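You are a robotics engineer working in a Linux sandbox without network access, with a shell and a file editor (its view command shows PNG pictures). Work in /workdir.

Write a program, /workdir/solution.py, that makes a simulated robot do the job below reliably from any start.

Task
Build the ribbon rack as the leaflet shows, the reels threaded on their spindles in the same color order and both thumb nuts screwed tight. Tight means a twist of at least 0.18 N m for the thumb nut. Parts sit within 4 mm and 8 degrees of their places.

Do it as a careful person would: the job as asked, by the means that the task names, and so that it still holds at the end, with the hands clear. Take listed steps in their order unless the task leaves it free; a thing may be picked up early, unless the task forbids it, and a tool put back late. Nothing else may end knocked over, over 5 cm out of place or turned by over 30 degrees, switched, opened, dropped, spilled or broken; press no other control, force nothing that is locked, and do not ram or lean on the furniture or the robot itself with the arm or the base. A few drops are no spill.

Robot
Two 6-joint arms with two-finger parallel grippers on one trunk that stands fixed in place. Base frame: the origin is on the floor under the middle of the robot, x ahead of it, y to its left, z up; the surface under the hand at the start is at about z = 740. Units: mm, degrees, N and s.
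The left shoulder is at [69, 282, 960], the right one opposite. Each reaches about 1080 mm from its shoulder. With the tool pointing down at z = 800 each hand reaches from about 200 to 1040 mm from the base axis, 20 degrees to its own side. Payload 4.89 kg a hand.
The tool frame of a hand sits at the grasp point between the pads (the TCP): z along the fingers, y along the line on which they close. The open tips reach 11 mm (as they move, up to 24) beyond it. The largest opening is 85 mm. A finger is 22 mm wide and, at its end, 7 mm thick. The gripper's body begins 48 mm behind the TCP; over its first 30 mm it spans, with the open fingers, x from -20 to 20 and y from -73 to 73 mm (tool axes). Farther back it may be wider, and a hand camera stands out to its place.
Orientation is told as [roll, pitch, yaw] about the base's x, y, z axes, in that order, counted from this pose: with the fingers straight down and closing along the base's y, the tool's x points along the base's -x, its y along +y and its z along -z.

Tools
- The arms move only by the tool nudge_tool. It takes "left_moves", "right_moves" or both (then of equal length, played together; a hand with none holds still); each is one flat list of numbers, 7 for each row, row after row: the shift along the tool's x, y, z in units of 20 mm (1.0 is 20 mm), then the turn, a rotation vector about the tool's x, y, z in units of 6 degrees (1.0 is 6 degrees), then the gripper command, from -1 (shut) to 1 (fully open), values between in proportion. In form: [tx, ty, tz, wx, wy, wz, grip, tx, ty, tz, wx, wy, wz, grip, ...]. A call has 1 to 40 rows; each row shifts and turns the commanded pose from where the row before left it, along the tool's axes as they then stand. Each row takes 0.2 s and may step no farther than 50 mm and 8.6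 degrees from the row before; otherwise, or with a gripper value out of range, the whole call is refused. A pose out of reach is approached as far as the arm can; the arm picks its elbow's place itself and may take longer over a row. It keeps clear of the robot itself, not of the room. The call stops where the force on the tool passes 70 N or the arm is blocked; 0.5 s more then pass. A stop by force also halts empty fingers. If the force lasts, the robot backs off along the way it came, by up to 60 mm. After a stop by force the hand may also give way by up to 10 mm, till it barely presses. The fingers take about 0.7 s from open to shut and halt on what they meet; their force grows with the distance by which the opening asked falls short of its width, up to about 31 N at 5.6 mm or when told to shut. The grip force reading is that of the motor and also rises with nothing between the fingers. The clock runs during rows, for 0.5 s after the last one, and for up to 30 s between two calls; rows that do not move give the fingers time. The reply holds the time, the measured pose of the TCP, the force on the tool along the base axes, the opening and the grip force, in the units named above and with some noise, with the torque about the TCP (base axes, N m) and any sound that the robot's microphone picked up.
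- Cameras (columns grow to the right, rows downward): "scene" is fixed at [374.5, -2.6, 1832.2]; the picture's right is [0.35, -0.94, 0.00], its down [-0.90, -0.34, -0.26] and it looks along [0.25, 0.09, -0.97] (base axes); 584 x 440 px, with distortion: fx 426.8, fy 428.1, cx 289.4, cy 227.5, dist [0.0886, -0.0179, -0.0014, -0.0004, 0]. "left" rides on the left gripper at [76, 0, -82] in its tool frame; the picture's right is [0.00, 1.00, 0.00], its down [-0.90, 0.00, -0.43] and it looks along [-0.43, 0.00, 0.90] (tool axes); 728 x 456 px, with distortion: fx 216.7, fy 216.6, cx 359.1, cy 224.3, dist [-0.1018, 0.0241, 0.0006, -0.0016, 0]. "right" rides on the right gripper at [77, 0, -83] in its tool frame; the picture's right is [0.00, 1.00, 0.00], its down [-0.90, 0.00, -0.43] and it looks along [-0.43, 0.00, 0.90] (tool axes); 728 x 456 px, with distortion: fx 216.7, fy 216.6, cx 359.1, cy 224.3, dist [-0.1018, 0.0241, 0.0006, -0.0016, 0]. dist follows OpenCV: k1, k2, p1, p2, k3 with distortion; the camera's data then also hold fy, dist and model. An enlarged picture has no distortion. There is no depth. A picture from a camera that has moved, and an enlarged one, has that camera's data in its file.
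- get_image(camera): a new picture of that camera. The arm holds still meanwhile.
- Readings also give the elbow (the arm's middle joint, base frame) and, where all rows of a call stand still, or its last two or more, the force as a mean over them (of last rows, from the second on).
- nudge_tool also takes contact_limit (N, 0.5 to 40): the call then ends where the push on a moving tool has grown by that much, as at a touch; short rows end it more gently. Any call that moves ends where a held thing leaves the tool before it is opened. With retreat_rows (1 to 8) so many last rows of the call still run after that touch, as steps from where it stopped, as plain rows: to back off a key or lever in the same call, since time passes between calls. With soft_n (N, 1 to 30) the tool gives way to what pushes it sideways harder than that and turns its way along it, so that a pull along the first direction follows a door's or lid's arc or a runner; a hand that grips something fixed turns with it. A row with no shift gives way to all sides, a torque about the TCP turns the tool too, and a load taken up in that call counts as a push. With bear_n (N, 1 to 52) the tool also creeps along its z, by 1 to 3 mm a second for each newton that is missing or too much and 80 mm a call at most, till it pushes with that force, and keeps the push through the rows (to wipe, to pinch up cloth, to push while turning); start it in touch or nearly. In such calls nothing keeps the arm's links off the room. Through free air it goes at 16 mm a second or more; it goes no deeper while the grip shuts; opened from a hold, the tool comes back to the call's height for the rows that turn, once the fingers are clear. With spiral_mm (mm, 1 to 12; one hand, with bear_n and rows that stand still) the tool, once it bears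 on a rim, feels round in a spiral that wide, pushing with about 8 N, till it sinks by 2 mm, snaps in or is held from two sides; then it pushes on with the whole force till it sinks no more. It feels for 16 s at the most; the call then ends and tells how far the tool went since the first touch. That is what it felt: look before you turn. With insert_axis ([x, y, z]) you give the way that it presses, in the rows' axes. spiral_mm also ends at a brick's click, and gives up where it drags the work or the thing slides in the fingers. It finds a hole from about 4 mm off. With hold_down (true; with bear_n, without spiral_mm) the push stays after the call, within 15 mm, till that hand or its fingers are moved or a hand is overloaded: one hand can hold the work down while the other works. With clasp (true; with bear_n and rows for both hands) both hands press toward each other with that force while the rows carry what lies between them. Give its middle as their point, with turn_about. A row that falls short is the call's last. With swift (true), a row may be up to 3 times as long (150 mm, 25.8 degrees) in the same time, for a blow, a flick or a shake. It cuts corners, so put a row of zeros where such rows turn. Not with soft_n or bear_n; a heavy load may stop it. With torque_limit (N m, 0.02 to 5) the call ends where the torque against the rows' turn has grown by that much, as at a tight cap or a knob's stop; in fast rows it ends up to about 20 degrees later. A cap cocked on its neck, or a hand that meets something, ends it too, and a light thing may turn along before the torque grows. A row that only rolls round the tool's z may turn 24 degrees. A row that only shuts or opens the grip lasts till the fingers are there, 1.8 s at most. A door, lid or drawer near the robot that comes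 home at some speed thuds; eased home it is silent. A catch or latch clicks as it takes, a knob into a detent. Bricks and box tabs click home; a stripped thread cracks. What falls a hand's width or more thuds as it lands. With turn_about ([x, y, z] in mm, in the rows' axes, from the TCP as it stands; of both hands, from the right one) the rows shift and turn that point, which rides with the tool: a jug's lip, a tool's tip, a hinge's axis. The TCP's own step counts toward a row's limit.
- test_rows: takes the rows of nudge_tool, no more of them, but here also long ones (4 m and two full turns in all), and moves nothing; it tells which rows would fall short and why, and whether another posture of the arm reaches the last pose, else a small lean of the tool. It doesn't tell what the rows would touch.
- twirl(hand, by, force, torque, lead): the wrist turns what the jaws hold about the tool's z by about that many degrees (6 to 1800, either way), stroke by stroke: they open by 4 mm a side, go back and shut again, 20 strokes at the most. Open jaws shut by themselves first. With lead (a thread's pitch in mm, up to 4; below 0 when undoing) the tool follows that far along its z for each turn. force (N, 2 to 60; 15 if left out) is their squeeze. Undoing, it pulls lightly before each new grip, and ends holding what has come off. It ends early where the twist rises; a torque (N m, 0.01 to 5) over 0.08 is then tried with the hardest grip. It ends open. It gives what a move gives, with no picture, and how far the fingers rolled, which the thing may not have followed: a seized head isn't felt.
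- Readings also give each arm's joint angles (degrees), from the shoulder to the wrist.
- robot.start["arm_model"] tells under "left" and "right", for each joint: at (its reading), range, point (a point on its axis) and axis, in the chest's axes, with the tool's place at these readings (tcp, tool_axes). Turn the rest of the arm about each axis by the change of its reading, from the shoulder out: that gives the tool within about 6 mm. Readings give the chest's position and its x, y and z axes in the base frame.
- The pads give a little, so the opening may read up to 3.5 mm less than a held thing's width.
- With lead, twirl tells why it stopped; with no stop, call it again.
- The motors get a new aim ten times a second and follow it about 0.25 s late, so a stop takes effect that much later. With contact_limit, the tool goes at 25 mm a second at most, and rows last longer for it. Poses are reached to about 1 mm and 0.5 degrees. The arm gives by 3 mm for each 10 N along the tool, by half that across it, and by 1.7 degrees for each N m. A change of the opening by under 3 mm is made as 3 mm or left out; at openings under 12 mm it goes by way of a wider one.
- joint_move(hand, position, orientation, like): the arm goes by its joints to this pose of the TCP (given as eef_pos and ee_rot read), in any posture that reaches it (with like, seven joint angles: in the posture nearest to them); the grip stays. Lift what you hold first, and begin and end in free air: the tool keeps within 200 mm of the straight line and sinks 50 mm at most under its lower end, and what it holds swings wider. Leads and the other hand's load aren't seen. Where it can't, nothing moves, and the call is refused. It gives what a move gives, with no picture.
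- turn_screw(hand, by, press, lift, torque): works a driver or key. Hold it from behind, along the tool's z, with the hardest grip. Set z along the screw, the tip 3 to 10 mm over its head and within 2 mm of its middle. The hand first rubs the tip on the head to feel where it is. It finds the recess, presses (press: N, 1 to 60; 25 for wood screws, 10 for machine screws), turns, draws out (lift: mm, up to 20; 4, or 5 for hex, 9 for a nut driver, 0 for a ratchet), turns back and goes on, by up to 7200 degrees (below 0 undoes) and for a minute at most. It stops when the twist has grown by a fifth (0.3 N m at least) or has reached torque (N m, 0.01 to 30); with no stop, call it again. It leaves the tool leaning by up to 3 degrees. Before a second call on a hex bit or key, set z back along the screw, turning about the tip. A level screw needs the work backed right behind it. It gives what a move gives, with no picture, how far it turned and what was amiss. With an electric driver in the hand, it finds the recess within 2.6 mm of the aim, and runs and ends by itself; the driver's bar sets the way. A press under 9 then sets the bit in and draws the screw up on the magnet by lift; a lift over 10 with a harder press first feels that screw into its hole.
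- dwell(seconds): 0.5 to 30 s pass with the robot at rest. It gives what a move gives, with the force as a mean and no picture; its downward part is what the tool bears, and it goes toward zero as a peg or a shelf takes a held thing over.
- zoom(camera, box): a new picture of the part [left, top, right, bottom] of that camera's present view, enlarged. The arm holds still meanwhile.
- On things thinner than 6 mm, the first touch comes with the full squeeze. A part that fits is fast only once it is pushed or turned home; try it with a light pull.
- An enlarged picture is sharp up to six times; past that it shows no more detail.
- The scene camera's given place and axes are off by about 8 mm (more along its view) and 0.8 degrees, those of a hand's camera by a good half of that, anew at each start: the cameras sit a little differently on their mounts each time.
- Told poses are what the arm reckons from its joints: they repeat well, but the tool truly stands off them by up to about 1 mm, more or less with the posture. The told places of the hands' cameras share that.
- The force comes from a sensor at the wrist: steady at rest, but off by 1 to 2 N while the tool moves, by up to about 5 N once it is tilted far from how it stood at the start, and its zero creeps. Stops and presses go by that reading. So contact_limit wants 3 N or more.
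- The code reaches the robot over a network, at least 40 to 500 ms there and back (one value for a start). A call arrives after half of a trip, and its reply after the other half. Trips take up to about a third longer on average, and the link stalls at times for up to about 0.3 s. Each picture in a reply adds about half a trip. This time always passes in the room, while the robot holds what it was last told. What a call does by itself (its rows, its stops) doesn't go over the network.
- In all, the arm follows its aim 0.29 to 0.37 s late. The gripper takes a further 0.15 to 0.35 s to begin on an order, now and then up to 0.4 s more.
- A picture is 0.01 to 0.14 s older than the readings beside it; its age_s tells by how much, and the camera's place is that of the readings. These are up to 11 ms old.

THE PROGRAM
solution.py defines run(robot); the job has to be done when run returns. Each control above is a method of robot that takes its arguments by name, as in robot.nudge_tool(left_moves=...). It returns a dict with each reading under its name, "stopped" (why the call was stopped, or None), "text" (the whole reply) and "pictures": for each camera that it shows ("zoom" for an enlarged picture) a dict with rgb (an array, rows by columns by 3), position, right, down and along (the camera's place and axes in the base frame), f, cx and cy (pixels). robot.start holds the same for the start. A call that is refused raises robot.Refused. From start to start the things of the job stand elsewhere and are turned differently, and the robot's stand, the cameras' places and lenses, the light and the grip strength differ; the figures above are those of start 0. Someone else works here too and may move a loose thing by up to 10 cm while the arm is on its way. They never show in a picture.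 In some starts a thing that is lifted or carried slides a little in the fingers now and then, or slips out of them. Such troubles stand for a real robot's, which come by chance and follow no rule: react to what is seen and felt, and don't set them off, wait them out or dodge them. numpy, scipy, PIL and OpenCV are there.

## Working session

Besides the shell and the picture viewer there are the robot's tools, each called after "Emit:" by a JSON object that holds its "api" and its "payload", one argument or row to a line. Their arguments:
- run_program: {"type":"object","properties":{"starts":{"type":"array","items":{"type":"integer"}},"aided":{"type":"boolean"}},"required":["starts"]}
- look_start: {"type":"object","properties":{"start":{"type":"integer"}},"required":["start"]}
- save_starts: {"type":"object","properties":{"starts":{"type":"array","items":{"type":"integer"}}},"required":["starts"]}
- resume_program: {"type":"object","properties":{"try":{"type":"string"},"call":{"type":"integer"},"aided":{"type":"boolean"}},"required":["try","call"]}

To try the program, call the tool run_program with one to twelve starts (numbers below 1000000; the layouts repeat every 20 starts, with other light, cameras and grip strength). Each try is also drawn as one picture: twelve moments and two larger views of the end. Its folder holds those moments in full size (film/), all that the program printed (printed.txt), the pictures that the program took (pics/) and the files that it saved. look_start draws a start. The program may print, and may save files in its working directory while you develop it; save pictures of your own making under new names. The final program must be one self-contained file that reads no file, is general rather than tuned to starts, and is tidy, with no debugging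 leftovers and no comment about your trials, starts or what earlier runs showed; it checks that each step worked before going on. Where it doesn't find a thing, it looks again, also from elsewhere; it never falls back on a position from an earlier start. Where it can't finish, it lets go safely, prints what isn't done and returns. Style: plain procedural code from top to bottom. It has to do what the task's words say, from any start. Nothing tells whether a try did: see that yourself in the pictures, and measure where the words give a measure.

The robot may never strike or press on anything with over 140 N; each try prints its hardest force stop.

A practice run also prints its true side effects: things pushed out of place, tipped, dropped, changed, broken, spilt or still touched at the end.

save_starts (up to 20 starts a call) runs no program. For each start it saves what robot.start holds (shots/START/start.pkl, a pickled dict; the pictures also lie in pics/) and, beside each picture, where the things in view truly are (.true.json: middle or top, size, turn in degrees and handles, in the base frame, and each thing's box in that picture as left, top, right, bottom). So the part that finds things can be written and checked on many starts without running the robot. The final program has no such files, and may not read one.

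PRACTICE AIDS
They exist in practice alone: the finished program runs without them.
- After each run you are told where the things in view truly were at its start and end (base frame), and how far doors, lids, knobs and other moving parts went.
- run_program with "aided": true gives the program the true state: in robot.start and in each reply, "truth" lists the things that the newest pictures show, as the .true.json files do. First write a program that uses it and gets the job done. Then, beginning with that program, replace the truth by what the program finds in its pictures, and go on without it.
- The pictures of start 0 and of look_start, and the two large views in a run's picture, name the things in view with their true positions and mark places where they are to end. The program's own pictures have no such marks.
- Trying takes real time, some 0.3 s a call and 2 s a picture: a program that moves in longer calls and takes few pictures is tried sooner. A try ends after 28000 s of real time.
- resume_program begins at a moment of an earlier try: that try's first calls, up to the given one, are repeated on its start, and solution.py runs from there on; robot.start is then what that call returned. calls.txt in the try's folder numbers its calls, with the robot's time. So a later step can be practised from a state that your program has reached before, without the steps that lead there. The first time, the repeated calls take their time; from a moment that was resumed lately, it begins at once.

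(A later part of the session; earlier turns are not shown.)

```bash
cd /workdir && cat src/70_steps.py src/90_run.py
```

```text
# ---------------------------------------------------------------- the leaflet's steps

def ways_of(kind):
    return ANY_WAY if kind == "nut" else EITHER_WAY


def grips_for(hand, kind, roll, places, yaws):
    """Grips (cost, pose) on a part that let the hand bring it to its place, the upright ones at the least cost."""
    pitches = (0,) if kind == "nut" and not roll else (0, -8, 8, -16, 16, -24, 24)
    grips = [(abs(pitch) / 3, grip_pose(kind, roll, yaw, pitch, end))
             for yaw in yaws for pitch in pitches for end in ((1, -1) if roll else (1,))]
    return [(cost, grip) for cost, grip in grips if roll or gets_to(hand, places, grip)]


def hand_over(giver, places):
    """Passes a part that is held by its flank or its underside to the other hand, which grips it by its top."""
    taker, part = OTHER[giver], world["held"][giver]
    kind, options = part["kind"], []
    yaws = (90, 270) if kind == "nut" else (0, 180)
    grips = grips_for(taker, kind, 0, places, yaws) or grips_for(taker, kind, 0, [], yaws)
    for yaw in range(0, 360, 15):
        pose = frame(world["base"][:3, 3] + (-120, 0, 185), (0, 0, yaw)) @ spin(x=-part["roll"] / 2)
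        for cost, grip in grips:
            tools = {giver: pose @ inverse(part["grip"]), taker: pose @ grip}
            if all(reachable(hand, tool) and SIGN[hand] * tool[1, 2] < -0.45 for hand, tool in tools.items()):
                cost += sum(wrist_roll(hand, tool) / 60 + 4 * SIGN[hand] * tool[1, 2] - 3 * min(tool[2, 0], 0)
                            for hand, tool in tools.items())
                options.append((cost, pose, grip))
    if not options:
        raise Setback(f"the {kind} cannot be passed to the {taker} hand")
    _, pose, grip = min(options, key=lambda option: option[0])
    carry(giver, pose)
    world["opening"][taker] = GRIPS[kind][0][1] + 8
    travel(taker, pose @ grip @ shift(z=-85), world["mat"] + 200, step=30)
    goal = line_up(giver, pose, 4, both=True) @ grip
    world["way out"][taker] = goal @ shift(z=-75)
    move(taker, goal @ shift(z=-60), step=15)
    if feel(taker, goal, 6) > 3:
        raise Setback(f"the {taker} hand does not get round the {kind}")
    grasp(taker, part, 0, grip)
    del world["way out"][taker]
    let_go(giver, 90)
    park(giver)
    return taker


def handiest(point, place):
    """The hand that has to stretch least to bring a thing from the point to the place."""
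    return min(HANDS, key=lambda hand: max(stretch(hand, hand_pose(spot + (0, 0, 60))) for spot in (point, place[:3, 3])))


def fetch(kind, place):
    """Has a hand hold such a part by its top, in a way that lets it reach the place. Returns the hand."""
    places = [world["base"] @ place @ turn for turn in ways_of(kind)]
    hand = next((hand for hand in HANDS if world["held"][hand]), None)
    if not hand:
        hand, thing = locate(kind, None, lambda point: handiest(point, places[0]))
        if thing["pose"][2, 1] < -0.7:
            thing["pose"] = thing["pose"] @ spin(z=180)
        roll = max(GRIPS[kind], key=lambda roll: (thing["pose"] @ spin(x=roll))[2, 2])
        yaws = range(0, 360, 15) if kind == "nut" else (0, 180)
        pick(hand, thing, grips_for(hand, kind, roll, places, yaws) or grips_for(hand, kind, roll, [], yaws), roll)
    if world["held"][hand]["roll"]:
        return hand_over(hand, places)
    if kind == "hoop" or world["held"][hand]["setbacks"]:
        gauge(hand)
    return hand


def sight_part(hand, kind, place, spread, reels, blockers):
    """Looks from two sides at a part that should be at this place in the rack. Returns it as a thing."""
    pose = world["base"] @ place
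    part = {"kind": kind, "reels": reels, "views": [], "spread": np.array(spread)}
    hull = np.vstack([apply(where, hull_points(shape)) for shape, where in pieces(kind, pose, reels)])
    outward = np.sign(place[1, 3]) if abs(place[1, 3]) > 20 else 0
    for pitch, across in ((5, 50 * outward), (-20, -25 * outward)):
        point = pose[:3, 3] + across * world["base"][:3, 1]
        look = viewpoint(hand, point, 175, yaw_of(world["base"]), pitch, 0 if world["held"][hand] else 8)
        travel(hand, look, world["mat"] + 145, step=30)
        part["views"].append(close_up(hand, hull, 8))
    fits = [fit_held(part["views"], part, pose, loose * part["spread"], 3 * loose, blockers + held_parts(hand))
            for loose in (1, 2.5)]
    share, pose, reels, _ = fits[int(fits[1][0] > fits[0][0] + 0.08)]
    return dict(part, pose=pose, reels=reels, score=share, misfit=None)


def remeasure(hand, side, kind):
    """The pose in the base's frame that a side has now, as the side itself or its stud shows it."""
    _, place, _ = world["built"][f"{side} side"]
    blockers = [(shape, pose) for shape, pose in rack_parts() if shape is not SHAPES["side"]]
    part = sight_part(hand, kind, place, (1, 0.6, 0.2, 0.5, 0.1, 0.4), {}, blockers)
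    if part["score"] < 0.45:
        raise Setback(f"the {side} side is not seen in its place")
    return inverse(world["base"]) @ part["pose"]


def sign_off(hand, name, kind, place, reels):
    """Checks that a part just put in sits in its place, and notes it as built; if not, takes it up again."""
    part = sight_part(hand, kind, place, (1.2, 0.8, 1.5, 1.5, 1.2, 0.7), reels, rack_parts())
    seen = inverse(world["base"]) @ part["pose"]
    if part["score"] < 0.55:
        world["things"].append(dict(part, views=[], score=1.0))
        raise Setback(f"the {name} is not seen in its place")
    if distance(seen, place) > 3.2 or np.linalg.norm(turn_of(inverse(place) @ seen)) > 6:
        pick(hand, part, grips_for(hand, kind, 0, [], (0, 180)))
        raise Setback(f"the {name} does not sit in its place")
    world["built"][name] = (kind, place, part["reels"])


def fit_bar(name, kind, place, hover):
    """Puts a side, a keeper strip or the hoop in its place."""
    hand = fetch(kind, place)
    find_base(hand)
    if kind == "keeper":
        place = remeasure(hand, name.split()[0], "side") @ KEEPER_PLACE
    seat = facing(hand, world["base"] @ place, EITHER_WAY)
    carry(hand, shift(z=hover + 12) @ seat)
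    insert(hand, seat, hover)
    let_go(hand, 60)
    sign_off(hand, name, kind, place, {})


def fit_side(side):
    fit_bar(f"{side} side", "side", SIDE_PLACES[side], 22)


def fit_keeper(side):
    fit_bar(f"{side} keeper", "keeper", SIDE_PLACES[side] @ KEEPER_PLACE, 23)


def fit_hoop():
    fit_bar("hoop", "hoop", HOOP_PLACE, 22)


def push_reel_on(goals, outer):
    """Pushes the reel in the right hand over the spindle's tip, along it and, if it is the outer one, home."""
    try:
        if feel("right", goals[0], 6, 2) or feel("right", goals[1], 7, 4) > 1.5:
            raise Setback("the reel does not go onto the spindle")
        if outer and feel("right", goals[2], 4, 1.3) > 5.5:
            raise Setback("the reel does not go home")
    except Setback:
        if world["held"]["right"]:
            raise


def threading_place(grip):
    """Where to hold the spindle for a reel in this grip, and the right hand's pose to look at it from."""
    pitch = np.degrees(np.arcsin(-inverse(grip)[0, 2]))
    for yaw in (60, 80, 100, 45):
        station = frame(world["base"][:3, 3] + (-110, 50, 173 - 4 * pitch), (0, 0, yaw))
        poses = [station @ OUTWARD @ shift(*spot) @ inverse(grip)
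                 for spot in ((50 - 1.5 * pitch, -85, 155), (0, 0, 135), (0, 0, 40))]
        if can_follow("right", *poses):
            return station, poses[0]
    raise Setback("the right hand cannot bring the reel to the spindle")


def thread_reel(colour, end, outer):
    """Threads a reel onto this end (1 or -1) of the spindle in the left hand."""
    spindle = world["held"]["left"]
    if not world["held"]["right"]:
        _, thing = locate("reel", colour, lambda point: "right")
        pick("right", thing, [((15 - pitch) / 8, grip_pose("reel", 0, yaw, pitch))
                              for yaw in range(0, 360, 15) for pitch in (15, 7, 0, -10)])
    reel = world["held"]["right"]
    station, lookout = threading_place(reel["grip"])
    level = station @ spin(z=0 if end < 0 else 180)
    travel("right", lookout, world["mat"] + 130, step=35)
    axis = line_up("left", level, 3, both=True) @ inverse(level) @ station @ OUTWARD
    move("right", axis @ shift(z=125) @ inverse(reel["grip"]), step=20)
    now = measure_held("right")
    if reel["misfit"] and min(reel["misfit"], key=reel["misfit"].get) != colour:
        move("right", lookout, step=25)
        put_down("right")
        raise Setback(f"the reel in the hand is not {colour}")
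    bias = world["aim"]["right"] @ reel["grip"] @ inverse(now)
    clear, near, *goals = [bias @ axis @ shift(z=z) @ inverse(reel["grip"])
                           for z in (125, 113, 95, 63 if outer else 43, 55)]
    world["way out"]["right"] = clear
    move("right", near, step=10)
    push_reel_on(goals, outer)
    world["held"]["right"] = None
    spindle["reels"] = {name: x if x * end < 0 else end * 25 for name, x in spindle["reels"].items()}
    spindle["reels"][colour] = end * (47 if outer else 32)
    world["threaded"].append(colour)
    set_opening("right", 72)
    move("right", clear, lookout, step=25)
    del world["way out"]["right"]
    measure_held("left", both=True)
    move("right", hand_pose(lookout[:3, 3] + (0, -60, 0)))
    if spindle["seen"][colour] < 0.6:
        del spindle["reels"][colour]
        world["threaded"].remove(colour)
        raise Setback(f"the {colour} reel did not stay on the spindle")


def fit_spindle(row):
    """Takes a spindle by its collar in the left hand, threads its four reels and lays it in the sides' slots."""
    left_outer, left_inner, right_inner, right_outer = COLOUR_ORDER[row]
    if not world["held"]["left"]:
        _, thing = locate("spindle", None, lambda point: "left")
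        pick("left", thing, [(0, grip_pose("spindle", 0, yaw, 0)) for yaw in (0, 180)])
        carry("left", frame(world["base"][:3, 3] + (-110, 250, 113)))
    for colour, end, outer in ((left_inner, 1, False), (left_outer, 1, True),
                               (right_inner, -1, False), (right_outer, -1, True)):
        if colour not in world["threaded"]:
            thread_reel(colour, end, outer)
    find_base("left", 90)
    spindle = world["held"]["left"]
    place = world["base"] @ SPINDLE_PLACES[row]
    seat = next((place @ spin(x=lean) for lean in range(0, -40, -4)
                 if gets_to("left", [shift(z=12) @ place @ spin(x=lean)], inverse(spindle["grip"]))), place)
    carry("left", shift(z=62) @ seat)
    insert("left", seat, 54, (0.7, 0.9, 2.5))
    let_go("left", 70)
    sign_off("left", f"{row} spindle", "spindle", SPINDLE_PLACES[row], spindle["reels"])


def roll_nut(hand, centre, roll):
    """Turns the held nut about its centre, bearing lightly on it, till the wrist has this roll."""
    turn = roll - arm_state(hand, world["aim"][hand])[3]
    yaws = 8 * np.sign(turn) * np.arange(abs(turn) // 8 + 1)
    play(hand, [about(centre, (0, 0, yaw)) @ world["aim"][hand] for yaw in yaws], bear_n=3)


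def start_nut(side):
    """Sets a thumb nut on the side's stud, turns it back till it sinks onto it, and on till its thread has taken."""
    hand = fetch("nut", SIDE_PLACES[side] @ NUT_PLACE)
    find_base(hand)
    place = frame((remeasure(hand, side, "stud") @ NUT_PLACE)[:3, 3])
    seat = facing(hand, world["base"] @ place, ANY_WAY)
    carry(hand, shift(z=26) @ seat)
    pose = line_up(hand, shift(z=15) @ seat, (0.7, 0.7, 1.5))
    start = read_pose(hand)
    lower(hand, pose, shift(z=6) @ seat, 3)
    roll_nut(hand, pose[:3, 3], 135)
    if not 2 < (pose - seat + read_pose(hand) - start)[2, 3] < 8:
        raise Setback("the nut does not sink onto the stud")
    world["held"][hand] = None
    world["started"][side] = (hand, place)
    roll_nut(hand, pose[:3, 3], -135)
    set_opening(hand, 35)


def fit_nut(side):
    """Screws a thumb nut down on the side's keeper strip, till the wrist feels it tight."""
    if side not in world["started"]:
        start_nut(side)
    hand, place = world["started"][side]
    grip = grip_pose("nut", 0, 0, 0)
    if distance(world["aim"][hand], world["base"] @ place @ grip) > 15:
        seat = frame((world["base"] @ place)[:3, 3], (0, 0, arm_state(hand, world["base"] @ place @ grip)[0]))
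        world["opening"][hand] = 38
        travel(hand, shift(z=25) @ seat @ grip, world["mat"] + 145)
        feel(hand, shift(z=3) @ seat @ grip, 6)
    for _ in range(5):
        x, y, _ = world["aim"][hand][:3, 3]
        move(hand, hand_pose((x, y, (world["base"] @ place @ grip)[2, 3] + 3), yaw_of(world["aim"][hand] @ spin(y=180))))
        report = command("twirl", hand=hand, by=1800, torque=TIGHTENING, lead=1.0)["text"]
        world["aim"][hand], world["opening"][hand] = read_pose(hand), max(read_gap(hand), 38)
        if "stopped" in report:
            break
    move(hand, shift(z=45) @ world["aim"][hand], step=15)
    nut = sight_part(hand, "nut", shift(z=2) @ place, (1.5, 1.5, 3, 1.5, 1.5, 0), {}, rack_parts())
    seen = inverse(world["base"]) @ nut["pose"]
    if nut["score"] < 0.6 or "nothing" in report:
        del world["started"][side]
        raise Setback(f"the {side} nut did not stay on the stud")
    world["started"][side] = (hand, shift(*(seen - place)[:2, 3]) @ place)
    if seen[2, 3] > place[2, 3] + 2.5 or "torque asked for" not in report:
        raise Setback(f"the {side} nut is not tight")
    world["built"][f"{side} nut"] = ("nut", place, {})


def prepare():
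    """Finds the base, calibrates both cameras on it and surveys the table."""
    base = spot_base()
    world["fence"] = base[1, 3] - ELBOW_ROOM
    for hand in ("right", "left"):
        park(OTHER[hand])
        world["base"] = base = calibrate(hand, base)
        world["mat"] = base[2, 3] - 22
        colour = colour_at(take_picture(hand), base, np.vstack([circle(r, -22)[8:29] for r in (125, 137, 150)]))
        world["mat colour"][hand] = np.log(colour + 5)
        for spot in FIRST_SPOTS[hand]:
            survey(hand, spot, STANCES, as_delivered=True)


# ---------------------------------------------------------------- the job

def back_off():
    """Takes both hands up, clear of the things."""
    for hand in ("right", "left"):
        if not world["held"][hand]:
            set_opening(hand, max(world["opening"][hand], 35))
        if hand in world["way out"]:
            move(hand, world["way out"].pop(hand), step=10)
        if world["aim"][hand][2, 3] < world["mat"] + 130:
            move(hand, at_height(hand, world["aim"][hand], world["mat"] + 135), step=15)


def persist(step, *arguments):
    """Does a step, and again after each setback while there is headway. Returns the last setback if it fails."""
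    failures = []
    while True:
        try:
            if failures:
                back_off()
            for hand, part in world["held"].items():
                if part and part["setbacks"] == 2 and part["kind"] != "spindle":
                    put_down(hand)
            return step(*arguments)
        except Setback as setback:
            for part in filter(None, world["held"].values()):
                part["setbacks"] += 1
            failures.append(len(world["threaded"]))
            if failures.count(failures[-1]) > PATIENCE:
                return setback


def clear_away():
    """Lays down what the hands still hold, and takes them away from the rack."""
    for hand in ("right", "left"):
        if world["held"][hand]:
            put_down(hand)
        park(hand)


def run(robot):
    begin(robot)
    world.update({"mat": 748.0, "mat colour": {}, "things": [], "holders": [], "built": {}, "threaded": [],
                  "started": {}, "held": {hand: None for hand in HANDS}, "way out": {}})
    steps = [("finding the kit", prepare),
             ("the right side", fit_side, "right"), ("the left side", fit_side, "left"),
             ("the back spindle", fit_spindle, "back"), ("the front spindle", fit_spindle, "front"),
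             ("the right keeper strip", fit_keeper, "right"), ("the left keeper strip", fit_keeper, "left"),
             ("the right thumb nut", fit_nut, "right"), ("the left thumb nut", fit_nut, "left"),
             ("the guide hoop", fit_hoop)]
    for done, (_, *step) in enumerate(steps):
        setback = persist(*step)
        if setback:
            print(f"Stopped, as {setback}. Not done: {', '.join(name for name, *_ in steps[done:])}.")
            persist(back_off)
            break
    else:
        print("The ribbon rack is built.")
    persist(clear_away)
```

```bash
cd /workdir && cat src/20_shapes.py src/30_vision.py src/35_search.py
```

```text
# ---------------------------------------------------------------- the shapes of the kit's parts

def make_shape(boxes=(), rods=(), lines=(), rings=(), wires=(), spacing=2.0, round_about=None):
    """Solids (boxes: two corners; rods: axis, centre, radius, half length) and the edges that show on them
    (lines: two ends; rings: axis, centre, radius; wires, which show their flanks: two ends, radius)."""
    rods = [(axis, np.array(centre, float), radius, half) for axis, centre, radius, half in rods]
    flanked = [(centre - half * np.eye(3)[axis], centre + half * np.eye(3)[axis], radius)
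               for axis, centre, radius, half in rods]
    return {"boxes": [(np.minimum(a, b).astype(float), np.maximum(a, b).astype(float)) for a, b in boxes],
            "rods": rods, "wires": flanked + list(wires),
            "lines": [(np.array(a, float), np.array(b, float)) for a, b in lines],
            "rings": [(axis, np.array(centre, float), radius) for axis, centre, radius in rings],
            "spacing": spacing, "free": np.array([True] * 3 + [axis != round_about for axis in range(3)])}


def rectangle(x0, x1, y0, y1, z):
    corners = [(x0, y0, z), (x1, y0, z), (x1, y1, z), (x0, y1, z)]
    return list(zip(corners, corners[1:] + corners[:1]))


def uprights(x0, x1, y0, y1, z0, z1):
    return [((x, y, z0), (x, y, z1)) for x in (x0, x1) for y in (y0, y1)]


def gripper_shape(gap):
    """The gripper at this opening, in its tool frame."""
    half, tip = gap / 2, tip_depth(gap)
    boxes = [((-20, -40, -80), (20, 40, -48)), ((-40, -45, -240), (40, 45, -78))]
    for s in (-1, 1):
        boxes += [((-11, s * half, tip - 38), (11, s * (half + 7.5), tip - 1)),
                  ((-13, s * (half + 3), tip - 48), (13, s * (half + 16), tip - 22)),
                  ((-14, s * (half + 3), tip - 62), (14, s * (half + 30), tip - 38))]
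        for k in np.linspace(0, 1, 4):
            y, z = 13 + k * (half - 5), -50 + k * (tip + 3)
            boxes.append(((-19.5, s * (y - 4), z - 10), (19.5, s * (y + 7), z + 7)))
    return make_shape(boxes)


def tip_depth(gap):
    """How far the fingertips reach beyond the TCP at this opening."""
    return -32.6 + np.sqrt(57.2 ** 2 - (gap / 2 - 5.4) ** 2)


def side_shape():
    """A slotted side, chamfered at its slots; the origin is on its top, under the stud."""
    boxes = [((-57.8, -7.9, -72), (57.8, 7.9, -24))]
    lines = rectangle(-57.8, 57.8, -7.9, 7.9, -72) + uprights(-57.8, 57.8, -7.9, 7.9, -72, 0)
    for x0, x1 in ((-57.8, -41.3), (-30.6, 30.6), (41.3, 57.8)):
        top0, top1 = x0 + 2 * (x0 > -50), x1 - 2 * (x1 < 50)
        boxes += [((x0, -7.9, -25), (x1, 7.9, -2)), ((top0, -7.9, -3), (top1, 7.9, 0))]
        lines += rectangle(top0, top1, -7.9, 7.9, 0)
    for x0, x1 in ((-41.3, -30.6), (30.6, 41.3)):
        lines += rectangle(x0, x1, -7.9, 7.9, -2)[1::2] + uprights(x0, x1, -7.9, 7.9, -24, -2)
    return make_shape(boxes, [(2, (0, 0, 9), 2.9, 9)], lines)


def keeper_shape():
    """A keeper strip with its two feet; the origin is on its top, in the hole."""
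    boxes = [((-57.9, -7.9, -9), (57.9, 7.9, 0))]
    lines = rectangle(-57.9, 57.9, -7.9, 7.9, 0) + rectangle(-57.9, 57.9, -7.9, 7.9, -9)
    lines += uprights(-57.9, 57.9, -7.9, 7.9, -9, 0)
    for x0, x1 in ((-40.5, -31.5), (31.5, 40.5)):
        boxes.append(((x0, -7, -15.5), (x1, 7, -8)))
        lines += rectangle(x0, x1, -7, 7, -15.5) + uprights(x0, x1, -7, 7, -15.5, -9)
    return make_shape(boxes, lines=lines, rings=[(2, (0, 0, 0), 3.6), (2, (0, 0, -9), 3.6)])


def spindle_shape():
    """A spindle along x, with its collar in the middle and its tapered ends."""
    rods = [(0, (0, 0, 0), 4.5, 81), (0, (0, 0, 0), 8.9, 13)]
    rings = [(0, (s * x, 0, 0), radius) for s in (-1, 1) for x, radius in ((14, 8), (86, 2.4))]
    return make_shape(rods=rods, rings=rings, round_about=0)


def hoop_shape():
    """The guide hoop; the origin is in the middle of its bar, which runs along x."""
    angles = np.radians([0, 30, 60, 90])
    bend = np.stack([40 + 8 * np.sin(angles), 0 * angles, 8 * np.cos(angles) - 8], 1)
    wires = [(a * (s, 1, 1), b * (s, 1, 1), 3) for a, b in zip(bend, bend[1:]) for s in (-1, 1)]
    rods = [(0, (0, 0, 0), 3, 40), (2, (-48, 0, -29), 3, 21), (2, (48, 0, -29), 3, 21)]
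    return make_shape(rods=rods, wires=wires, spacing=1.5)


def reel_shape():
    """A reel; the origin is in the middle of one face."""
    rings = [(2, (0, 0, z), radius) for z in (0, -22) for radius in (6, 15, 25, 28)]
    return make_shape(rods=[(2, (0, 0, -11), 27.2, 11)], rings=rings, spacing=3.0, round_about=2)


def nut_shape():
    """A thumb nut; the origin is in the middle of its top, and its boss is underneath."""
    rings = [(2, (0, 0, z), radius) for z, radius in ((0, 3.8), (0, 12.4), (-9.4, 12.8), (-13.8, 7), (-14, 3.8))]
    return make_shape(rods=[(2, (0, 0, -5), 12.7, 4.5), (2, (0, 0, -7), 6.9, 6.8)], rings=rings, spacing=1.2,
                      round_about=2)


def base_shape():
    """The base; the origin is in the middle of its top, and the hoop's holes lie toward -x."""
    lines = rectangle(-87.5, 87.5, -98, 98, 0)
    for s in (-1, 1):
        lines += rectangle(-45.1, 72.1, s * 60.5, s * 77.5, 0)
    return make_shape([((-87.5, -98, -22), (87.5, 98, 0))], lines=lines,
                      rings=[(2, (-72.5, s * 48, 0), 3.6) for s in (-1, 1)], spacing=2.0)


SHAPES = {"base": base_shape(), "side": side_shape(), "spindle": spindle_shape(), "reel": reel_shape(),
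          "keeper": keeper_shape(), "nut": nut_shape(), "hoop": hoop_shape(),
          "stud": make_shape(rods=[(2, (0, 0, 13.5), 2.9, 4)], rings=[(2, (0, 0, 18), 2.5)], spacing=0.7, round_about=2)}


# ---------------------------------------------------------------- fitting shapes to pictures

WASHED_OUT = 222


def project(view, points):
    """Pixels of base-frame points."""
    p = apply(inverse(view["pose"]), points)
    xy = p[..., :2] / np.maximum(p[..., 2:], 1.0)
    x, y = np.clip(xy[..., 0], -3, 3), np.clip(xy[..., 1], -3, 3)
    k1, k2, p1, p2 = view["dist"][:4]
    r2 = x * x + y * y
    radial = 1 + k1 * r2 + k2 * r2 * r2
    u = x * radial + 2 * p1 * x * y + p2 * (r2 + 2 * x * x)
    v = y * radial + p1 * (r2 + 2 * y * y) + 2 * p2 * x * y
    return np.stack([view["cx"] + view["f"] * u, view["cy"] + view["fy"] * v], -1)


def in_picture(view, pixels, margin):
    height, width = view["image"].shape[:2]
    return np.all((pixels >= margin) & (pixels < np.array([width, height]) - 1 - margin), axis=-1)


def sample(view, pixels):
    """Colours at an array (rows, columns, 2) of pixels."""
    return cv2.remap(view["image"], pixels.astype(np.float32), None, cv2.INTER_LINEAR,
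                     borderMode=cv2.BORDER_REPLICATE)


def hidden(shape, points, eye, grow):
    """Which of the points the shape, grown by so much, hides from the eye (all in the shape's frame)."""
    ray = eye - points
    ray[np.abs(ray) < 1e-6] = 1e-6
    result = np.zeros(len(points), bool)
    for low, high in shape["boxes"]:
        a, b = (low - grow - points) / ray, (high + grow - points) / ray
        result |= np.maximum(np.minimum(a, b).max(1), 0) < np.minimum(np.maximum(a, b).min(1), 1)
    for axis, centre, radius, half in shape["rods"]:
        across = np.arange(3) != axis
        p, d = (points - centre)[:, across], ray[:, across]
        dd, pd = (d * d).sum(1), (p * d).sum(1)
        root = np.sqrt(np.maximum(pd * pd - dd * ((p * p).sum(1) - (radius + grow) ** 2), 0))
        a, b = [(centre[axis] + s * (half + grow) - points[:, axis]) / ray[:, axis] for s in (-1, 1)]
        enter = np.max([(-pd - root) / dd, np.minimum(a, b), np.zeros(len(p))], axis=0)
        leave = np.min([(-pd + root) / dd, np.maximum(a, b), np.ones(len(p))], axis=0)
        result |= enter < leave
    return result


def outline(shape, eye, spacing):
    """Points and directions along the edges that the shape shows to the eye, in the shape's frame."""
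    lines = list(shape["lines"])
    for a, b, radius in shape["wires"]:
        along = unit(b - a)
        toward = eye - a - along * (along @ (eye - a))
        cosine = radius / max(np.linalg.norm(toward), 1.05 * radius)
        for side in (-1, 1):
            flank = radius * (cosine * unit(toward) + side * np.sqrt(1 - cosine ** 2) * np.cross(along, unit(toward)))
            lines.append((a + flank, b + flank))
    points, directions = [], []
    for a, b in lines:
        count = max(2, int(3 * np.linalg.norm(b - a) ** 0.6 / spacing))
        points.append(a + np.outer((np.arange(count) + 1) / (count + 1), b - a))
        directions.append(np.tile(unit(b - a), (count, 1)))
    for axis, centre, radius in shape["rings"]:
        angle = np.linspace(0, 2 * np.pi, max(16, int(2 * np.pi * radius / spacing)), endpoint=False)
        u, v = np.eye(3)[(axis + 1) % 3], np.eye(3)[(axis + 2) % 3]
        points.append(centre + radius * (np.outer(np.cos(angle), u) + np.outer(np.sin(angle), v)))
        directions.append(np.outer(-np.sin(angle), u) + np.outer(np.cos(angle), v))
    points, directions = np.vstack(points), np.vstack(directions)
    seen = ~hidden(shape, points, eye, -0.15)
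    return points[seen], directions[seen]


def behind(view, points, blockers, grow):
    """Which base-frame points the camera's own gripper or the blockers (shape, pose) hide."""
    result = np.zeros(len(points), bool)
    for shape, pose in list(blockers) + view["blockers"]:
        back = inverse(pose)
        result |= hidden(shape, apply(back, points), apply(back, view["pose"][:3, 3]), grow)
    return result


def find_edges(view, shape, pose, reach, blockers=()):
    """For points on the shape's outline, the strongest picture edges within reach (mm) across it."""
    eye = apply(inverse(pose), view["pose"][:3, 3])
    points, directions = outline(shape, eye, shape["spacing"])
    pixels = project(view, apply(pose, points))
    tangent = project(view, apply(pose, points + 0.1 * directions)) - pixels
    scale = view["f"] / np.maximum(apply(inverse(view["pose"]) @ pose, points)[:, 2], 1.0)
    usable = in_picture(view, pixels, 3) & (np.linalg.norm(tangent, axis=1) > 0.025 * scale) & (scale < 40)
    usable &= ~behind(view, apply(pose, points), blockers, 0.8)
    if not usable.any():
        return None
    points, pixels, tangent, scale = points[usable], pixels[usable], unit(tangent[usable]), scale[usable]
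    normal = tangent[:, ::-1] * [1, -1]
    span = np.ceil(reach * np.median(scale)) + 2
    steps = np.arange(-span, span + 0.1, 0.5)
    across = pixels[:, None] + steps[:, None] * normal[:, None]
    profile = sum(sample(view, across + k * tangent[:, None]) for k in (-1.2, 0, 1.2)) / 3
    slope = np.linalg.norm(profile[:, 2:] - profile[:, :-2], axis=2)
    slope /= 0.4 + profile[:, 1:-1].max(2) / 160
    before, middle, after = slope[:, :-2], slope[:, 1:-1], slope[:, 2:]
    peak = np.where((middle > before) & (middle >= after) & (middle > 3.5), middle, 0)
    offset = steps[2:-2] + 0.25 * (after - before) / np.maximum(2 * middle - before - after, 1e-6)
    best = np.argsort(-peak, axis=1)[:, :4]
    peak, offset = np.take_along_axis(peak, best, 1), np.take_along_axis(offset, best, 1)
    offset[peak <= 0.2 * peak[:, :1]] = 1e4
    return {"points": points, "pixels": pixels, "normal": normal, "offset": offset, "scale": scale,
            "washed out": profile[:, np.abs(steps) <= 1].min(axis=(1, 2)) > WASHED_OUT}


def edge_errors(edges, view, pose):
    """How far (mm) each outline point lies from each of its picture edges."""
    moved = ((project(view, apply(pose, edges["points"])) - edges["pixels"]) * edges["normal"]).sum(1)
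    return (moved[:, None] - edges["offset"]) / edges["scale"][:, None]


def nearest(errors):
    return np.take_along_axis(errors, np.abs(errors).argmin(1)[:, None], 1)[:, 0]


def solve(arrange, spread, reach, blockers=()):
    """Finds the numbers q for which shapes fit their views best; arrange(q) lists (view, shape, pose).

    spread tells how far from zero each number is expected. Returns q and, for each entry of the list,
    which of its outline points lie on picture edges; several views may disagree a little."""
    q = np.zeros(len(spread))
    finest = 0.75 if len({id(view) for view, _, _ in arrange(q)}) > 1 else 0.5
    for stage in (reach, max(reach / 2, 2 * finest), 2 * finest):
        scene = arrange(q)
        found = [find_edges(view, shape, pose, stage,
                            list(blockers) + [other[1:] for other in scene if other[0] is view and other[2] is not pose])
                 for view, shape, pose in scene]
        if sum(len(edges["points"]) for edges in found if edges) < 20:
            return q, [np.zeros(1)] * len(scene)

        def errors_at(numbers):
            return np.vstack([edge_errors(edges, view, pose)
                              for edges, (view, _, pose) in zip(found, arrange(numbers)) if edges])

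        errors = errors_at(q)
        slopes = np.stack([(errors_at(q + step) - errors)[:, 0] / 0.01 for step in 0.01 * np.eye(len(q))], 1)
        step = np.zeros(len(q))
        if stage == reach:
            step = best_jump(errors, slopes, np.array(spread), reach)
        for width in np.geomspace(max(stage / 2, finest), max(stage / 5, finest), 6):
            error = nearest(errors + (slopes @ step)[:, None])
            weight = np.maximum(1 - (error / width) ** 2, 0) ** 2 / width ** 2
            prior = 1 / np.square(spread)
            step -= np.linalg.solve(slopes.T @ (weight[:, None] * slopes) + np.diag(prior),
                                    slopes.T @ (weight * error) + prior * (q + step))
        q = q + step
    return q, [agreement(edges, view, pose, finest) if edges else np.zeros(0)
               for edges, (view, _, pose) in zip(found, arrange(q))]


def agreement(edges, view, pose, tolerance):
    """For each outline point, 1 if it lies on a picture edge, else 0; part of 1 where glare hides any edge."""
    on_edge = np.abs(nearest(edge_errors(edges, view, pose))) < np.maximum(tolerance, 0.8 / edges["scale"])
    return np.maximum(on_edge, 0.7 * edges["washed out"])


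def best_jump(errors, slopes, spread, reach):
    """A coarse search for the step that brings the most outline points onto picture edges."""
    random = np.random.default_rng(0)
    pick = random.permutation(len(errors))[:200]
    errors, slopes = errors[pick], slopes[pick]
    size = np.minimum(spread, 0.5 * reach / np.maximum(np.abs(slopes).max(0), 1e-6))
    best = np.zeros((1, len(spread)))
    for narrow in (1.0, 0.5, 0.25):
        trials = np.vstack([best, np.repeat(best, 400 // len(best), 0)])
        trials[len(best):] += narrow * size * random.normal(size=trials[len(best):].shape)
        miss = np.abs(errors + (trials @ slopes.T)[:, :, None]).min(2)
        score = np.exp(-(miss / (0.25 * reach * narrow)) ** 2).mean(1) - 0.003 * ((trials / spread) ** 2).sum(1)
        best = trials[np.argsort(-score)[:8]]
    return best[0]


def fit(views, shape, pose, spread, reach=4.0, blockers=()):
    """Refines a pose; spread: how unsure its shifts (mm) and turns (degrees) are, along the shape's axes.

    Returns the pose and the share of the outline that fits."""
    free = np.flatnonzero(spread * shape["free"])

    def moved(q):
        six = np.zeros(6)
        six[free] = q
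        return pose @ frame(six[:3], six[3:])

    q, hits = solve(lambda q: [(view, shape, moved(q)) for view in views], np.array(spread, float)[free],
                    reach, blockers)
    return moved(q), np.concatenate(hits).mean()


# ---------------------------------------------------------------- searching a picture for a shape

GRID = 1.25


def tint(view, colour):
    """How much redder than green, and greener than blue, a colour is than the mat."""
    return -np.diff(np.log(colour + 5) - world["mat colour"][view["hand"]], axis=-1)


def plan_view(view, height, centre, size, brass):
    """The picture laid flat at this height; returns its edges (weaker off brass, if asked) and its corner's place."""
    count = 4 * int(size / GRID / 2)
    corner = np.array([centre[0] - count * GRID / 2, centre[1] - count * GRID / 2, height])
    rows, columns = np.mgrid[:count, :count]
    points = corner + GRID * np.stack([columns, rows, 0 * rows], -1)
    pixels = project(view, points)
    coarse = points[::4, ::4].reshape(-1, 3)
    clear = ~behind(view, coarse, (), 3.0) & (apply(inverse(view["pose"]), coarse)[:, 2] > 20)
    clear = np.kron(clear.reshape(count // 4, -1), np.ones((4, 4))) * in_picture(view, pixels, 2)
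    colours = sample(view, pixels)
    if brass:
        clear *= np.clip(5 * cv2.dilate(tint(view, colours)[..., 1], np.ones((5, 5))) - 1.6, 0.55, 1)
    flat = np.log(colours + 25)
    slope = cv2.Sobel(flat, -1, 1, 0, scale=1 / 8) + 1j * cv2.Sobel(flat, -1, 0, 1, scale=1 / 8)
    doubled = (slope ** 2).sum(2)
    edges = doubled / (np.abs(doubled) + 0.035 ** 2) * clear
    return [part.astype(np.float32) for part in (edges.real, edges.imag)], corner


def search(view, shape, stance, height, centre, size, yaws, band=1.5):
    """The best places (score, pose) for the shape as the stance turns it, by its edges within a band at this height."""
    edges, corner = plan_view(view, height, centre, size, shape is SHAPES["hoop"])
    eye = view["pose"][:3, 3] - (*centre[:2], height) if band > 2 else np.array([0.01, 0.02, 3000])
    scores = []
    for yaw in yaws:
        pose = spin(z=yaw) @ stance
        points, directions = outline(shape, apply(inverse(pose), eye), 1.0)
        points, ahead = apply(pose, points), apply(pose, points + directions)
        near = np.abs(points[:, 2]) < band
        points, ahead = ((eye + (p[near] - eye) * eye[2] / (eye[2] - p[near, 2:])) @ [1, 1j, 0] for p in (points, ahead))
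        level = np.abs(ahead - points) > 0.5
        cells, directions = np.rint(points[level] / GRID), (ahead - points)[level]
        half = int(np.abs(cells).max()) + 1
        stencil = np.zeros((2 * half + 1, 2 * half + 1), complex)
        np.add.at(stencil, (cells.imag.astype(int) + half, cells.real.astype(int) + half),
                  -(directions / np.abs(directions)) ** 2 / len(cells))
        scores.append(sum(cv2.filter2D(field, -1, part.astype(np.float32), borderType=cv2.BORDER_CONSTANT)
                          for field, part in zip(edges, (stencil.real, stencil.imag))))
    best, which = np.max(scores, 0), np.argmax(scores, 0)
    rows, columns = np.nonzero((best == cv2.dilate(best, np.ones((17, 17)))) & (best > 0.25))
    order = np.argsort(-best[rows, columns])[:80]
    return [(best[r, c], frame(corner + GRID * np.array([c, r, 0]), (0, 0, yaws[which[r, c]])) @ stance)
            for r, c in zip(rows[order], columns[order])]


def colour_at(view, pose, points):
    """The median colour at these points of a thing, or None if they are out of sight."""
    points = apply(pose, points)
    pixels = project(view, points)
    seen = in_picture(view, pixels, 1) & ~behind(view, points, (), 1.0)
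    return np.median(sample(view, pixels[seen][None])[0], 0) if seen.any() else None


def circle(radius, z=0.0):
    angle = np.linspace(0, 2 * np.pi, 36, endpoint=False)
    return np.stack([radius * np.cos(angle), radius * np.sin(angle), z + 0 * angle], 1)
```

```bash
cd /workdir && cat src/dbg.py build.sh sm.sh lg.sh ed.py dev.py
```

```text
# ======== debug wrappers (development only)
import pickle, sys, time, traceback
np.set_printoptions(precision=2,suppress=True,linewidth=200)
LOG=open('log.txt','w'); META=[]; NC=[0]; T0=time.time()
def log(*a):
    print(f"[{NC[0]} {world.get('reading',{}).get('t',0):.0f}s]",*a,file=LOG); LOG.flush()
def P6(T): return np.r_[T[:3,3],turn_of(T)]
_command=command
def command(name,**k):
    NC[0]+=1
    if NC[0]>LIMIT or NS[0]>MAXSET: raise RuntimeError('dev limit')
    r=_command(name,**k)
    if name not in('zoom','get_image','dwell'):
        extra=[l for l in r['text'].split('\n') if not l.startswith(('t:','left_','right_','chest','left joints','right joints'))]
        h=k.get('hand') or ('left' if 'left_moves' in k else 'right')
        opts={a:b for a,b in k.items() if not a.endswith('_moves')}
        if (extra or r.get('stopped') or opts) and h+'_eef_pos' in r: log('  call',name,h,opts,r[h+'_eef_pos'],'F',r[h+'_ft_force'],'M',r[h+'_moment'],'gap',r[h+'_finger_gap'],'|',' / '.join(extra).replace('the force on the tool changed by as much as was asked','touch').replace('; the commanded pose is now the measured one','')[:400])
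    return r
_make_view=make_view
def make_view(hand,picture):
    v=_make_view(hand,picture); v['n']=NC[0]
    META.append(('view',NC[0],{k:x for k,x in v.items() if k not in('image','blockers')},read_gap(hand)))
    return v
_fit=fit
def fit(views,shape,pose,*a,**k):
    P,s=_fit(views,shape,pose,*a,**k)
    name=[n for n,x in SHAPES.items() if x is shape]
    META.append(('fit',[v['n'] for v in views],name[0] if name else shape,pose,P,s,a))
    return P,s
_run=run
def run(robot):
    try: _run(robot)
    except Exception:
        log(traceback.format_exc()); print(traceback.format_exc()[-100:])
    finally:
        log('real time',time.time()-T0); checkpoint('end')
        pickle.dump(META,open('meta.pkl','wb'))
        pickle.dump(slim(world),open('world.pkl','wb'))
LIMIT=1200; MAXSET=12; NS=[0]; RESUME=None; STOP=None; SKIP=(); CK=[-1]
_begin=begin
def begin(robot):
    if RESUME: world['robot']=robot
    else: _begin(robot)
def slim(x):
    if isinstance(x,dict): return {k:(v[:,:,:0] if k=='image' else slim(v)) for k,v in x.items() if k not in('robot','pictures')}
    if isinstance(x,list): return [slim(v) for v in x]
    return x
def checkpoint(name):
    w=slim(world); w['NC']=NC[0]; w['things']=[dict(t,views=[]) for t in w['things']]
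    pickle.dump(w,open(f'ck{name}.pkl','wb'))
_persist=persist
def persist(step,*a):
    CK[0]+=1; k=CK[0]
    if step.__name__ in('back_off','clear_away'): return _persist(step,*a)
    if RESUME and k==0:
        w=pickle.load(open(f'/workdir/{RESUME[0]}/ck{RESUME[1]}.pkl','rb')); NC[0]=w.pop('NC'); world.update(w)
        for t in world['things']: t.setdefault('views',[]); t.setdefault('reels',{})
        for n,(a,b,c) in world['built'].items():
            if a=='side': b[2,3]=54
        world.setdefault('fence',world['base'][1,3]-ELBOW_ROOM)
    if (RESUME and k<RESUME[1]) or k in SKIP or (STOP and k>=STOP): return None
    log('=== step',k,step.__name__,a); checkpoint(k)
    return _persist(step,*a)
_Setback=Setback
class Setback(_Setback):
    def __init__(s,m): log('SETBACK',m); NS[0]+=1+5*('was found' in m); super().__init__(m)
def wrap(name,fmt):
    f=globals()[name]
    def g(*a,**k):
        r=f(*a,**k); log(name,*fmt(r,*a)); return r
    g.__name__=name; globals()[name]=g
_lag=lag
def lag(hand):
    r=_lag(hand)
    if r>2.5 and world.get('lagn')!=NC[0]: world['lagn']=NC[0]; log('LAG',hand,round(r,1),P6(world['aim'][hand]@spin(y=180)),P6(read_pose(hand)@spin(y=180)))
    return r
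_fit_held=fit_held
def fit_held(views,part,pose,*a):
    r=_fit_held(views,part,pose,*a)
    META.append(('fit',[v['n'] for v in views],part['kind'],pose,r[1],r[0],a[:2],r[2]))
    return r
def lastshare(): return round(float([m for m in META if m[0]=='fit'][-1][5]),2)
def th(t): return f"{t['kind']}{'/'+min(t['misfit'],key=t['misfit'].get) if t.get('misfit') else ''}@{t['pose'][0,3]:.0f},{t['pose'][1,3]:.0f},{t['pose'][2,3]:.0f} t{np.degrees(np.arccos(min(1,t['pose'][2,2]))):.0f} {t['score']:.2f}"
wrap('calibrate',lambda r,h,b:(h,P6(world['correction'][h]),P6(r)))
wrap('prepare',lambda r:([th(t) for t in world['things']]))
wrap('examine',lambda r,h,t:(h,th(t),'->',r and (th(r),round(float(r['share']),2),*terr(t['kind'],r['pose']),*[round(float(x),2) for x in sorted((r['misfit'] or {}).values())[:2]])))
wrap('survey',lambda r,h,s,k,*a:(h,s,[th(t) for t in world['things'] if t['kind'] in k] if len(k)==1 else ''))
wrap('tip_over',lambda r,h,t:(h,)); wrap('hand_over',lambda r,*a:(r,)); wrap('put_down',lambda r,h:(h,))
wrap('pick',lambda r,h,t,*a:(h,th(t),P6(t['pose']),'gap',read_gap(h),'share',lastshare()))
wrap('measure_held',lambda r,h,*a:(h,world['held'][h]['kind'],P6(spin(y=180)@inverse(read_pose(h))@r),lastshare(),*terr(world['held'][h]['kind'],r),*[f"{c[:3]}{x:.1f}/{world['held'][h]['seen'][c]:.1f}" for c,x in world['held'][h]['found'].items()]))
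wrap('line_up',lambda r,h,t,*a:(h,'err',r[:3,3]-t[:3,3],turn_of(r@inverse(t))))
wrap('lower',lambda r,*a:('high',round(r,2)))
wrap('find_base',lambda r,*a:(P6(world['base']),lastshare()))
wrap('sight_part',lambda r,h,k,pl,*a:(k,P6(inverse(pl)@inverse(world['base'])@r['pose']),round(float(r['score']),2),*terr(k,r['pose']),*[f'{x:.1f}' for x in r['reels'].values()]))

TRUTH={}; NAMES={'base':'rack base','side':'slotted side','spindle':'spindle','reel':'ribbon reel','keeper':'keeper strip','nut':'thumb nut','hoop':'guide hoop'}
MID={'base':(0,0,-11),'side':(0,0,-26.5),'spindle':(0,0,0),'reel':(0,0,-11),'keeper':(0,0,-7.75),'nut':(0,0,-7),'hoop':(0,0,-23.5)}
_command2=command
def command(name,**k):
    r=_command2(name,**k)
    if r.get('truth') is not None and r.get('pictures'): TRUTH['now']=r['truth']; META.append(('truth',NC[0],r['truth']))
    return r
def terr(kind,pose):
    t=TRUTH.get('now') or []
    if kind=='stud': return ()
    if isinstance(t,dict): t=t.get('things') or [x for v in t.values() for x in (v['things'] if isinstance(v,dict) else v)]
    c=[apply(pose,MID[kind])-x['centre'] for x in t if x['name']==NAMES[kind]]
    return ('TE',str(min(c,key=np.linalg.norm).round(1))) if c else ()

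DROP={}; DR={}
_play=play; _rows_for=rows_for
def rows_for(hand,poses):
    r=_rows_for(hand,poses)
    if DR.pop('now',None):
        x=r[hand+'_moves']; g=min(1,(read_gap(hand)+14)/42.5-1)
        for k in range(max(0,len(poses)-3),len(poses)): x[7*k+6]=g
    return r
def play(hand,poses,**o):
    part=world['held'][hand]
    if DROP and part and not o and len(poses)>3 and part['kind'] in DROP:
        rng=DR.setdefault('rng',np.random.default_rng(int(abs(world['base'][0,3])*1000)))
        p,lo,hi=DROP[part['kind']]; key=(part['kind'],CK[0],len(world['threaded']) if part['kind']=='reel' else 0)
        if key not in DR: DR[key]=rng.integers(lo,hi) if rng.random()<p else 1e9
        k=DR[key]; DR[key]-=len(poses)
        if k<len(poses):
            DR[key]=1e9; k=int(min(max(k,0)+4,40)); DR['now']=1; log('FORCED DROP',part['kind'],list(part['reels']))
            gap,part['gap']=part['gap'],0; _play(hand,poses[:k]); part['gap']=gap
            log('  dropped at',read_pose(hand)[:3,3]-world['base'][:3,3]); _play(hand,[world['aim'][hand]]); _play(hand,[world['aim'][hand]]*3)
    return _play(hand,poses,**o)
#!/bin/bash
# build.sh ["extra python line"]: development build with debug wrappers, e.g. "RESUME=('runs/x',3);STOP=4"
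cd /workdir; cat src/[0-8]*.py src/90_run.py src/dbg.py > solution.py; echo "$1" >> solution.py; python3 -m py_compile solution.py
#!/bin/bash
# sm.sh n: short summary of the last n runs
for d in $(ls -d /workdir/runs/* | tail -${1:-1}); do echo "## $d $(grep -c 'LAG' $d/log.txt) lags $(grep 'real time' $d/log.txt)"; python3 /workdir/sm.py $d; done
#!/bin/bash
# lg.sh [dir] [width]: log of a run
d=${1:-$(ls -d /workdir/runs/* | tail -1)}; grep -v "^  \|^Trace\|^$" $d/log.txt | sed 's/  */ /g; s/\[ /[/g; s/ \]/]/g; s/np.float[36][24]//g; s/call nudge_tool//; s/contact_limit/lim/; s/; the commanded pose now lies.*//; s/stopped in row/row/; s/ (\(left\|right\) hand)//;s/ M \[[^]]*\]//' | cut -c1-${2:-200}
def sub(f,a,b):
    f='/workdir/src/'+f; s=open(f).read(); assert s.count(a)>=1,(f,a); open(f,'w').write(s.replace(a,b,1))
def cut(f,a,b,new):
    """replace from marker a up to (not incl.) marker b"""
    f='/workdir/src/'+f; s=open(f).read(); i=s.index(a); j=s.index(b,i+1) if b else len(s); open(f,'w').write(s[:i]+new+s[j:])
import glob,pickle,numpy as np,cv2
src=''.join(open(f).read() for f in sorted(glob.glob('/workdir/src/[0-8]*.py')))
exec(compile(src,'src','exec'))
np.set_printoptions(precision=2,suppress=True,linewidth=170)
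def tool_of(r,h):
    T=np.eye(4); T[:3,:3]=Rotation.from_euler('xyz',r[h+'_ee_rot'],degrees=True).as_matrix()@np.diag([-1.,1,-1]); T[:3,3]=r[h+'_eef_pos']; return T
def told(pic):
    T=np.eye(4); T[:3,:3]=np.stack([pic['right'],pic['down'],pic['along']],1); u,_,v=np.linalg.svd(T[:3,:3]); T[:3,:3]=u@v; T[:3,3]=pic['position']; return T
def mkview(pic,r=None,h=None,corr=np.eye(4)):
    v=dict(image=cv2.GaussianBlur(pic['rgb'].astype(np.float32),(0,0),0.7),pose=told(pic)@corr,f=pic['f'],fy=pic.get('fy',pic['f']),cx=pic['cx'],cy=pic['cy'],dist=pic.get('dist',np.zeros(5)),blockers=[],rgb=pic['rgb'])
    if h: v['tool']=tool_of(r,h); v['blockers']=[(gripper_shape(r[h+'_finger_gap']),v['tool'])]; v['hand']=h
    return v
def load(f,corr=np.eye(4)):
    d=pickle.load(open(f,'rb')); return mkview(d['pic'],d['r'],d['hand'],corr)
def draw(view,items,sc=1,blockers=()):
    im=cv2.resize(np.clip(view['image'],0,255).astype(np.uint8)[:,:,::-1],None,fx=sc,fy=sc,interpolation=cv2.INTER_CUBIC).copy()
    for shape,pose in items:
        e=find_edges(view,shape,pose,1.0,blockers)
        if e is None: continue
        ok=np.abs(nearest(edge_errors(e,view,pose)))<np.maximum(0.5,0.8/e['scale'])
        for p,o in zip(e['pixels'],ok): cv2.circle(im,tuple(int(x) for x in ((p+.5)*sc-.5)*16),14,(0,255,0) if o else (0,0,255),-1,cv2.LINE_AA,4)
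    return im
def tile(ims,cols,f='v/m.png',sc=1):
    if sc!=1: ims=[cv2.resize(i,None,fx=sc,fy=sc,interpolation=cv2.INTER_AREA) for i in ims]
    h=max(i.shape[0] for i in ims);w=max(i.shape[1] for i in ims); rows=(len(ims)+cols-1)//cols
    M=np.zeros((rows*h,cols*w,3),np.uint8)
    for k,i in enumerate(ims): M[k//cols*h:k//cols*h+i.shape[0],k%cols*w:k%cols*w+i.shape[1]]=i
    cv2.imwrite(f,M)
def unproj(view,uv,z=None,x=None,y=None):
    d=view['pose'][:3,:3]@[(uv[0]-view['cx'])/view['f'],(uv[1]-view['cy'])/view['f'],1]; o=view['pose'][:3,3]
    k,val=(2,z) if z is not None else (0,x) if x is not None else (1,y)
    return o+d*(val-o[k])/d[k]
def six(q): return frame(q[:3],q[3:6])
C11={'left':six([1.46,2.13,-0.08,-0.42,-0.12,0]),'right':six([2.19,-3.34,-9.05,0.14,0.02,0.31])}
def ortho(view,origin,u,v,w,h,res=0.15,grid=10):
    a=(np.arange(int(w/res))*res-w/2); b=(np.arange(int(h/res))*res-h/2)
    P=np.array(origin,float)+a[None,:,None]*np.array(u)+b[:,None,None]*np.array(v)
    im=np.clip(sample(view,project(view,P)),0,255).astype(np.uint8)[:,:,::-1].copy()
    for x in np.arange(-200,200,grid):
        i=int(round((x+w/2)/res)); j=int(round((x+h/2)/res))
        if 0<=i<im.shape[1]: im[::4,i]=(0,255,0); cv2.putText(im,str(x),(i+1,10),0,0.35,(0,0,255),1)
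        if 0<=j<im.shape[0]: im[j,::4]=(0,255,0); cv2.putText(im,str(x),(0,j-1),0,0.35,(0,0,255),1)
    return im
def rundir(n,s=None): return sorted(glob.glob(f'/workdir/runs/{n:03d}_*'+('' if s is None else f'start{s}')))[0]
_meta={}
def meta(d):
    if d not in _meta: _meta[d]=pickle.load(open(d+'/meta.pkl','rb'))
    return _meta[d]
def getview(d,n):
    vs=[x for x in meta(d) if x[0]=='view' and x[1]>0]; k=[x[1] for x in vs].index(n); m=vs[k]; v=dict(m[2])
    fs=[f for f in sorted(glob.glob(f'{d}/pics/*.png'),key=lambda f:int(f.split('/')[-1].split('_')[0])) if not f.split('/')[-1].startswith('000')]
    f=fs[k+len(fs)-len(vs)]
    v['image']=cv2.GaussianBlur(cv2.imread(f)[:,:,::-1].astype(np.float32),(0,0),0.7); v['blockers']=[(gripper_shape(m[3]),v['tool'])]; v['gap']=m[3]; v['n']=n
    return v
def label(im,t): cv2.putText(im,str(t),(4,20),0,0.7,(0,0,255),2); return im
def showviews(d,ns,cols=3,sc=0.7,fits=True):
    ims=[]
    for n in ns:
        dd,n=(n if isinstance(n,tuple) else (d,n))
        v=getview(dd,n); last={}
        for x in meta(dd):
            if fits and x[0]=='fit' and n in x[1]: last[x[2]]=max(last.get(x[2],(0,)),(x[5],pieces(x[2],x[4],x[7] if len(x)>7 else {})),key=lambda t:t[0])
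        ims.append(label(draw(v,[p for l in last.values() if l[0] for p in l[1]]),n))
    tile(ims,cols,sc=sc)
def fitdims(builder,p0,views,pose,free6=(),reach=1.5,it=4):
    """fit shape dims p (and pose dofs) to views"""
    p=np.r_[p0,np.zeros(len(free6))].astype(float); n=len(p0)
    def P(p):
        s=np.zeros(6); s[list(free6)]=p[n:]; return pose@six(s)
    def cost(p,w):
        t=0;c=0
        for v in views:
            e=find_edges(v,builder(*p[:n]),P(p),reach)
            if e is None: continue
            er=nearest(edge_errors(e,v,P(p))); t+=np.exp(-(er/w)**2).sum(); c+=len(er)
        return -t/c
    from scipy.optimize import minimize
    for w in (0.7,0.35):
        r=minimize(cost,p,args=(w,),method='Nelder-Mead',options=dict(initial_simplex=np.vstack([p,p+0.4*np.eye(len(p))]),xatol=0.02,fatol=1e-3,maxfev=500)); p=r.x
    return p,-r.fun,P(p)
```

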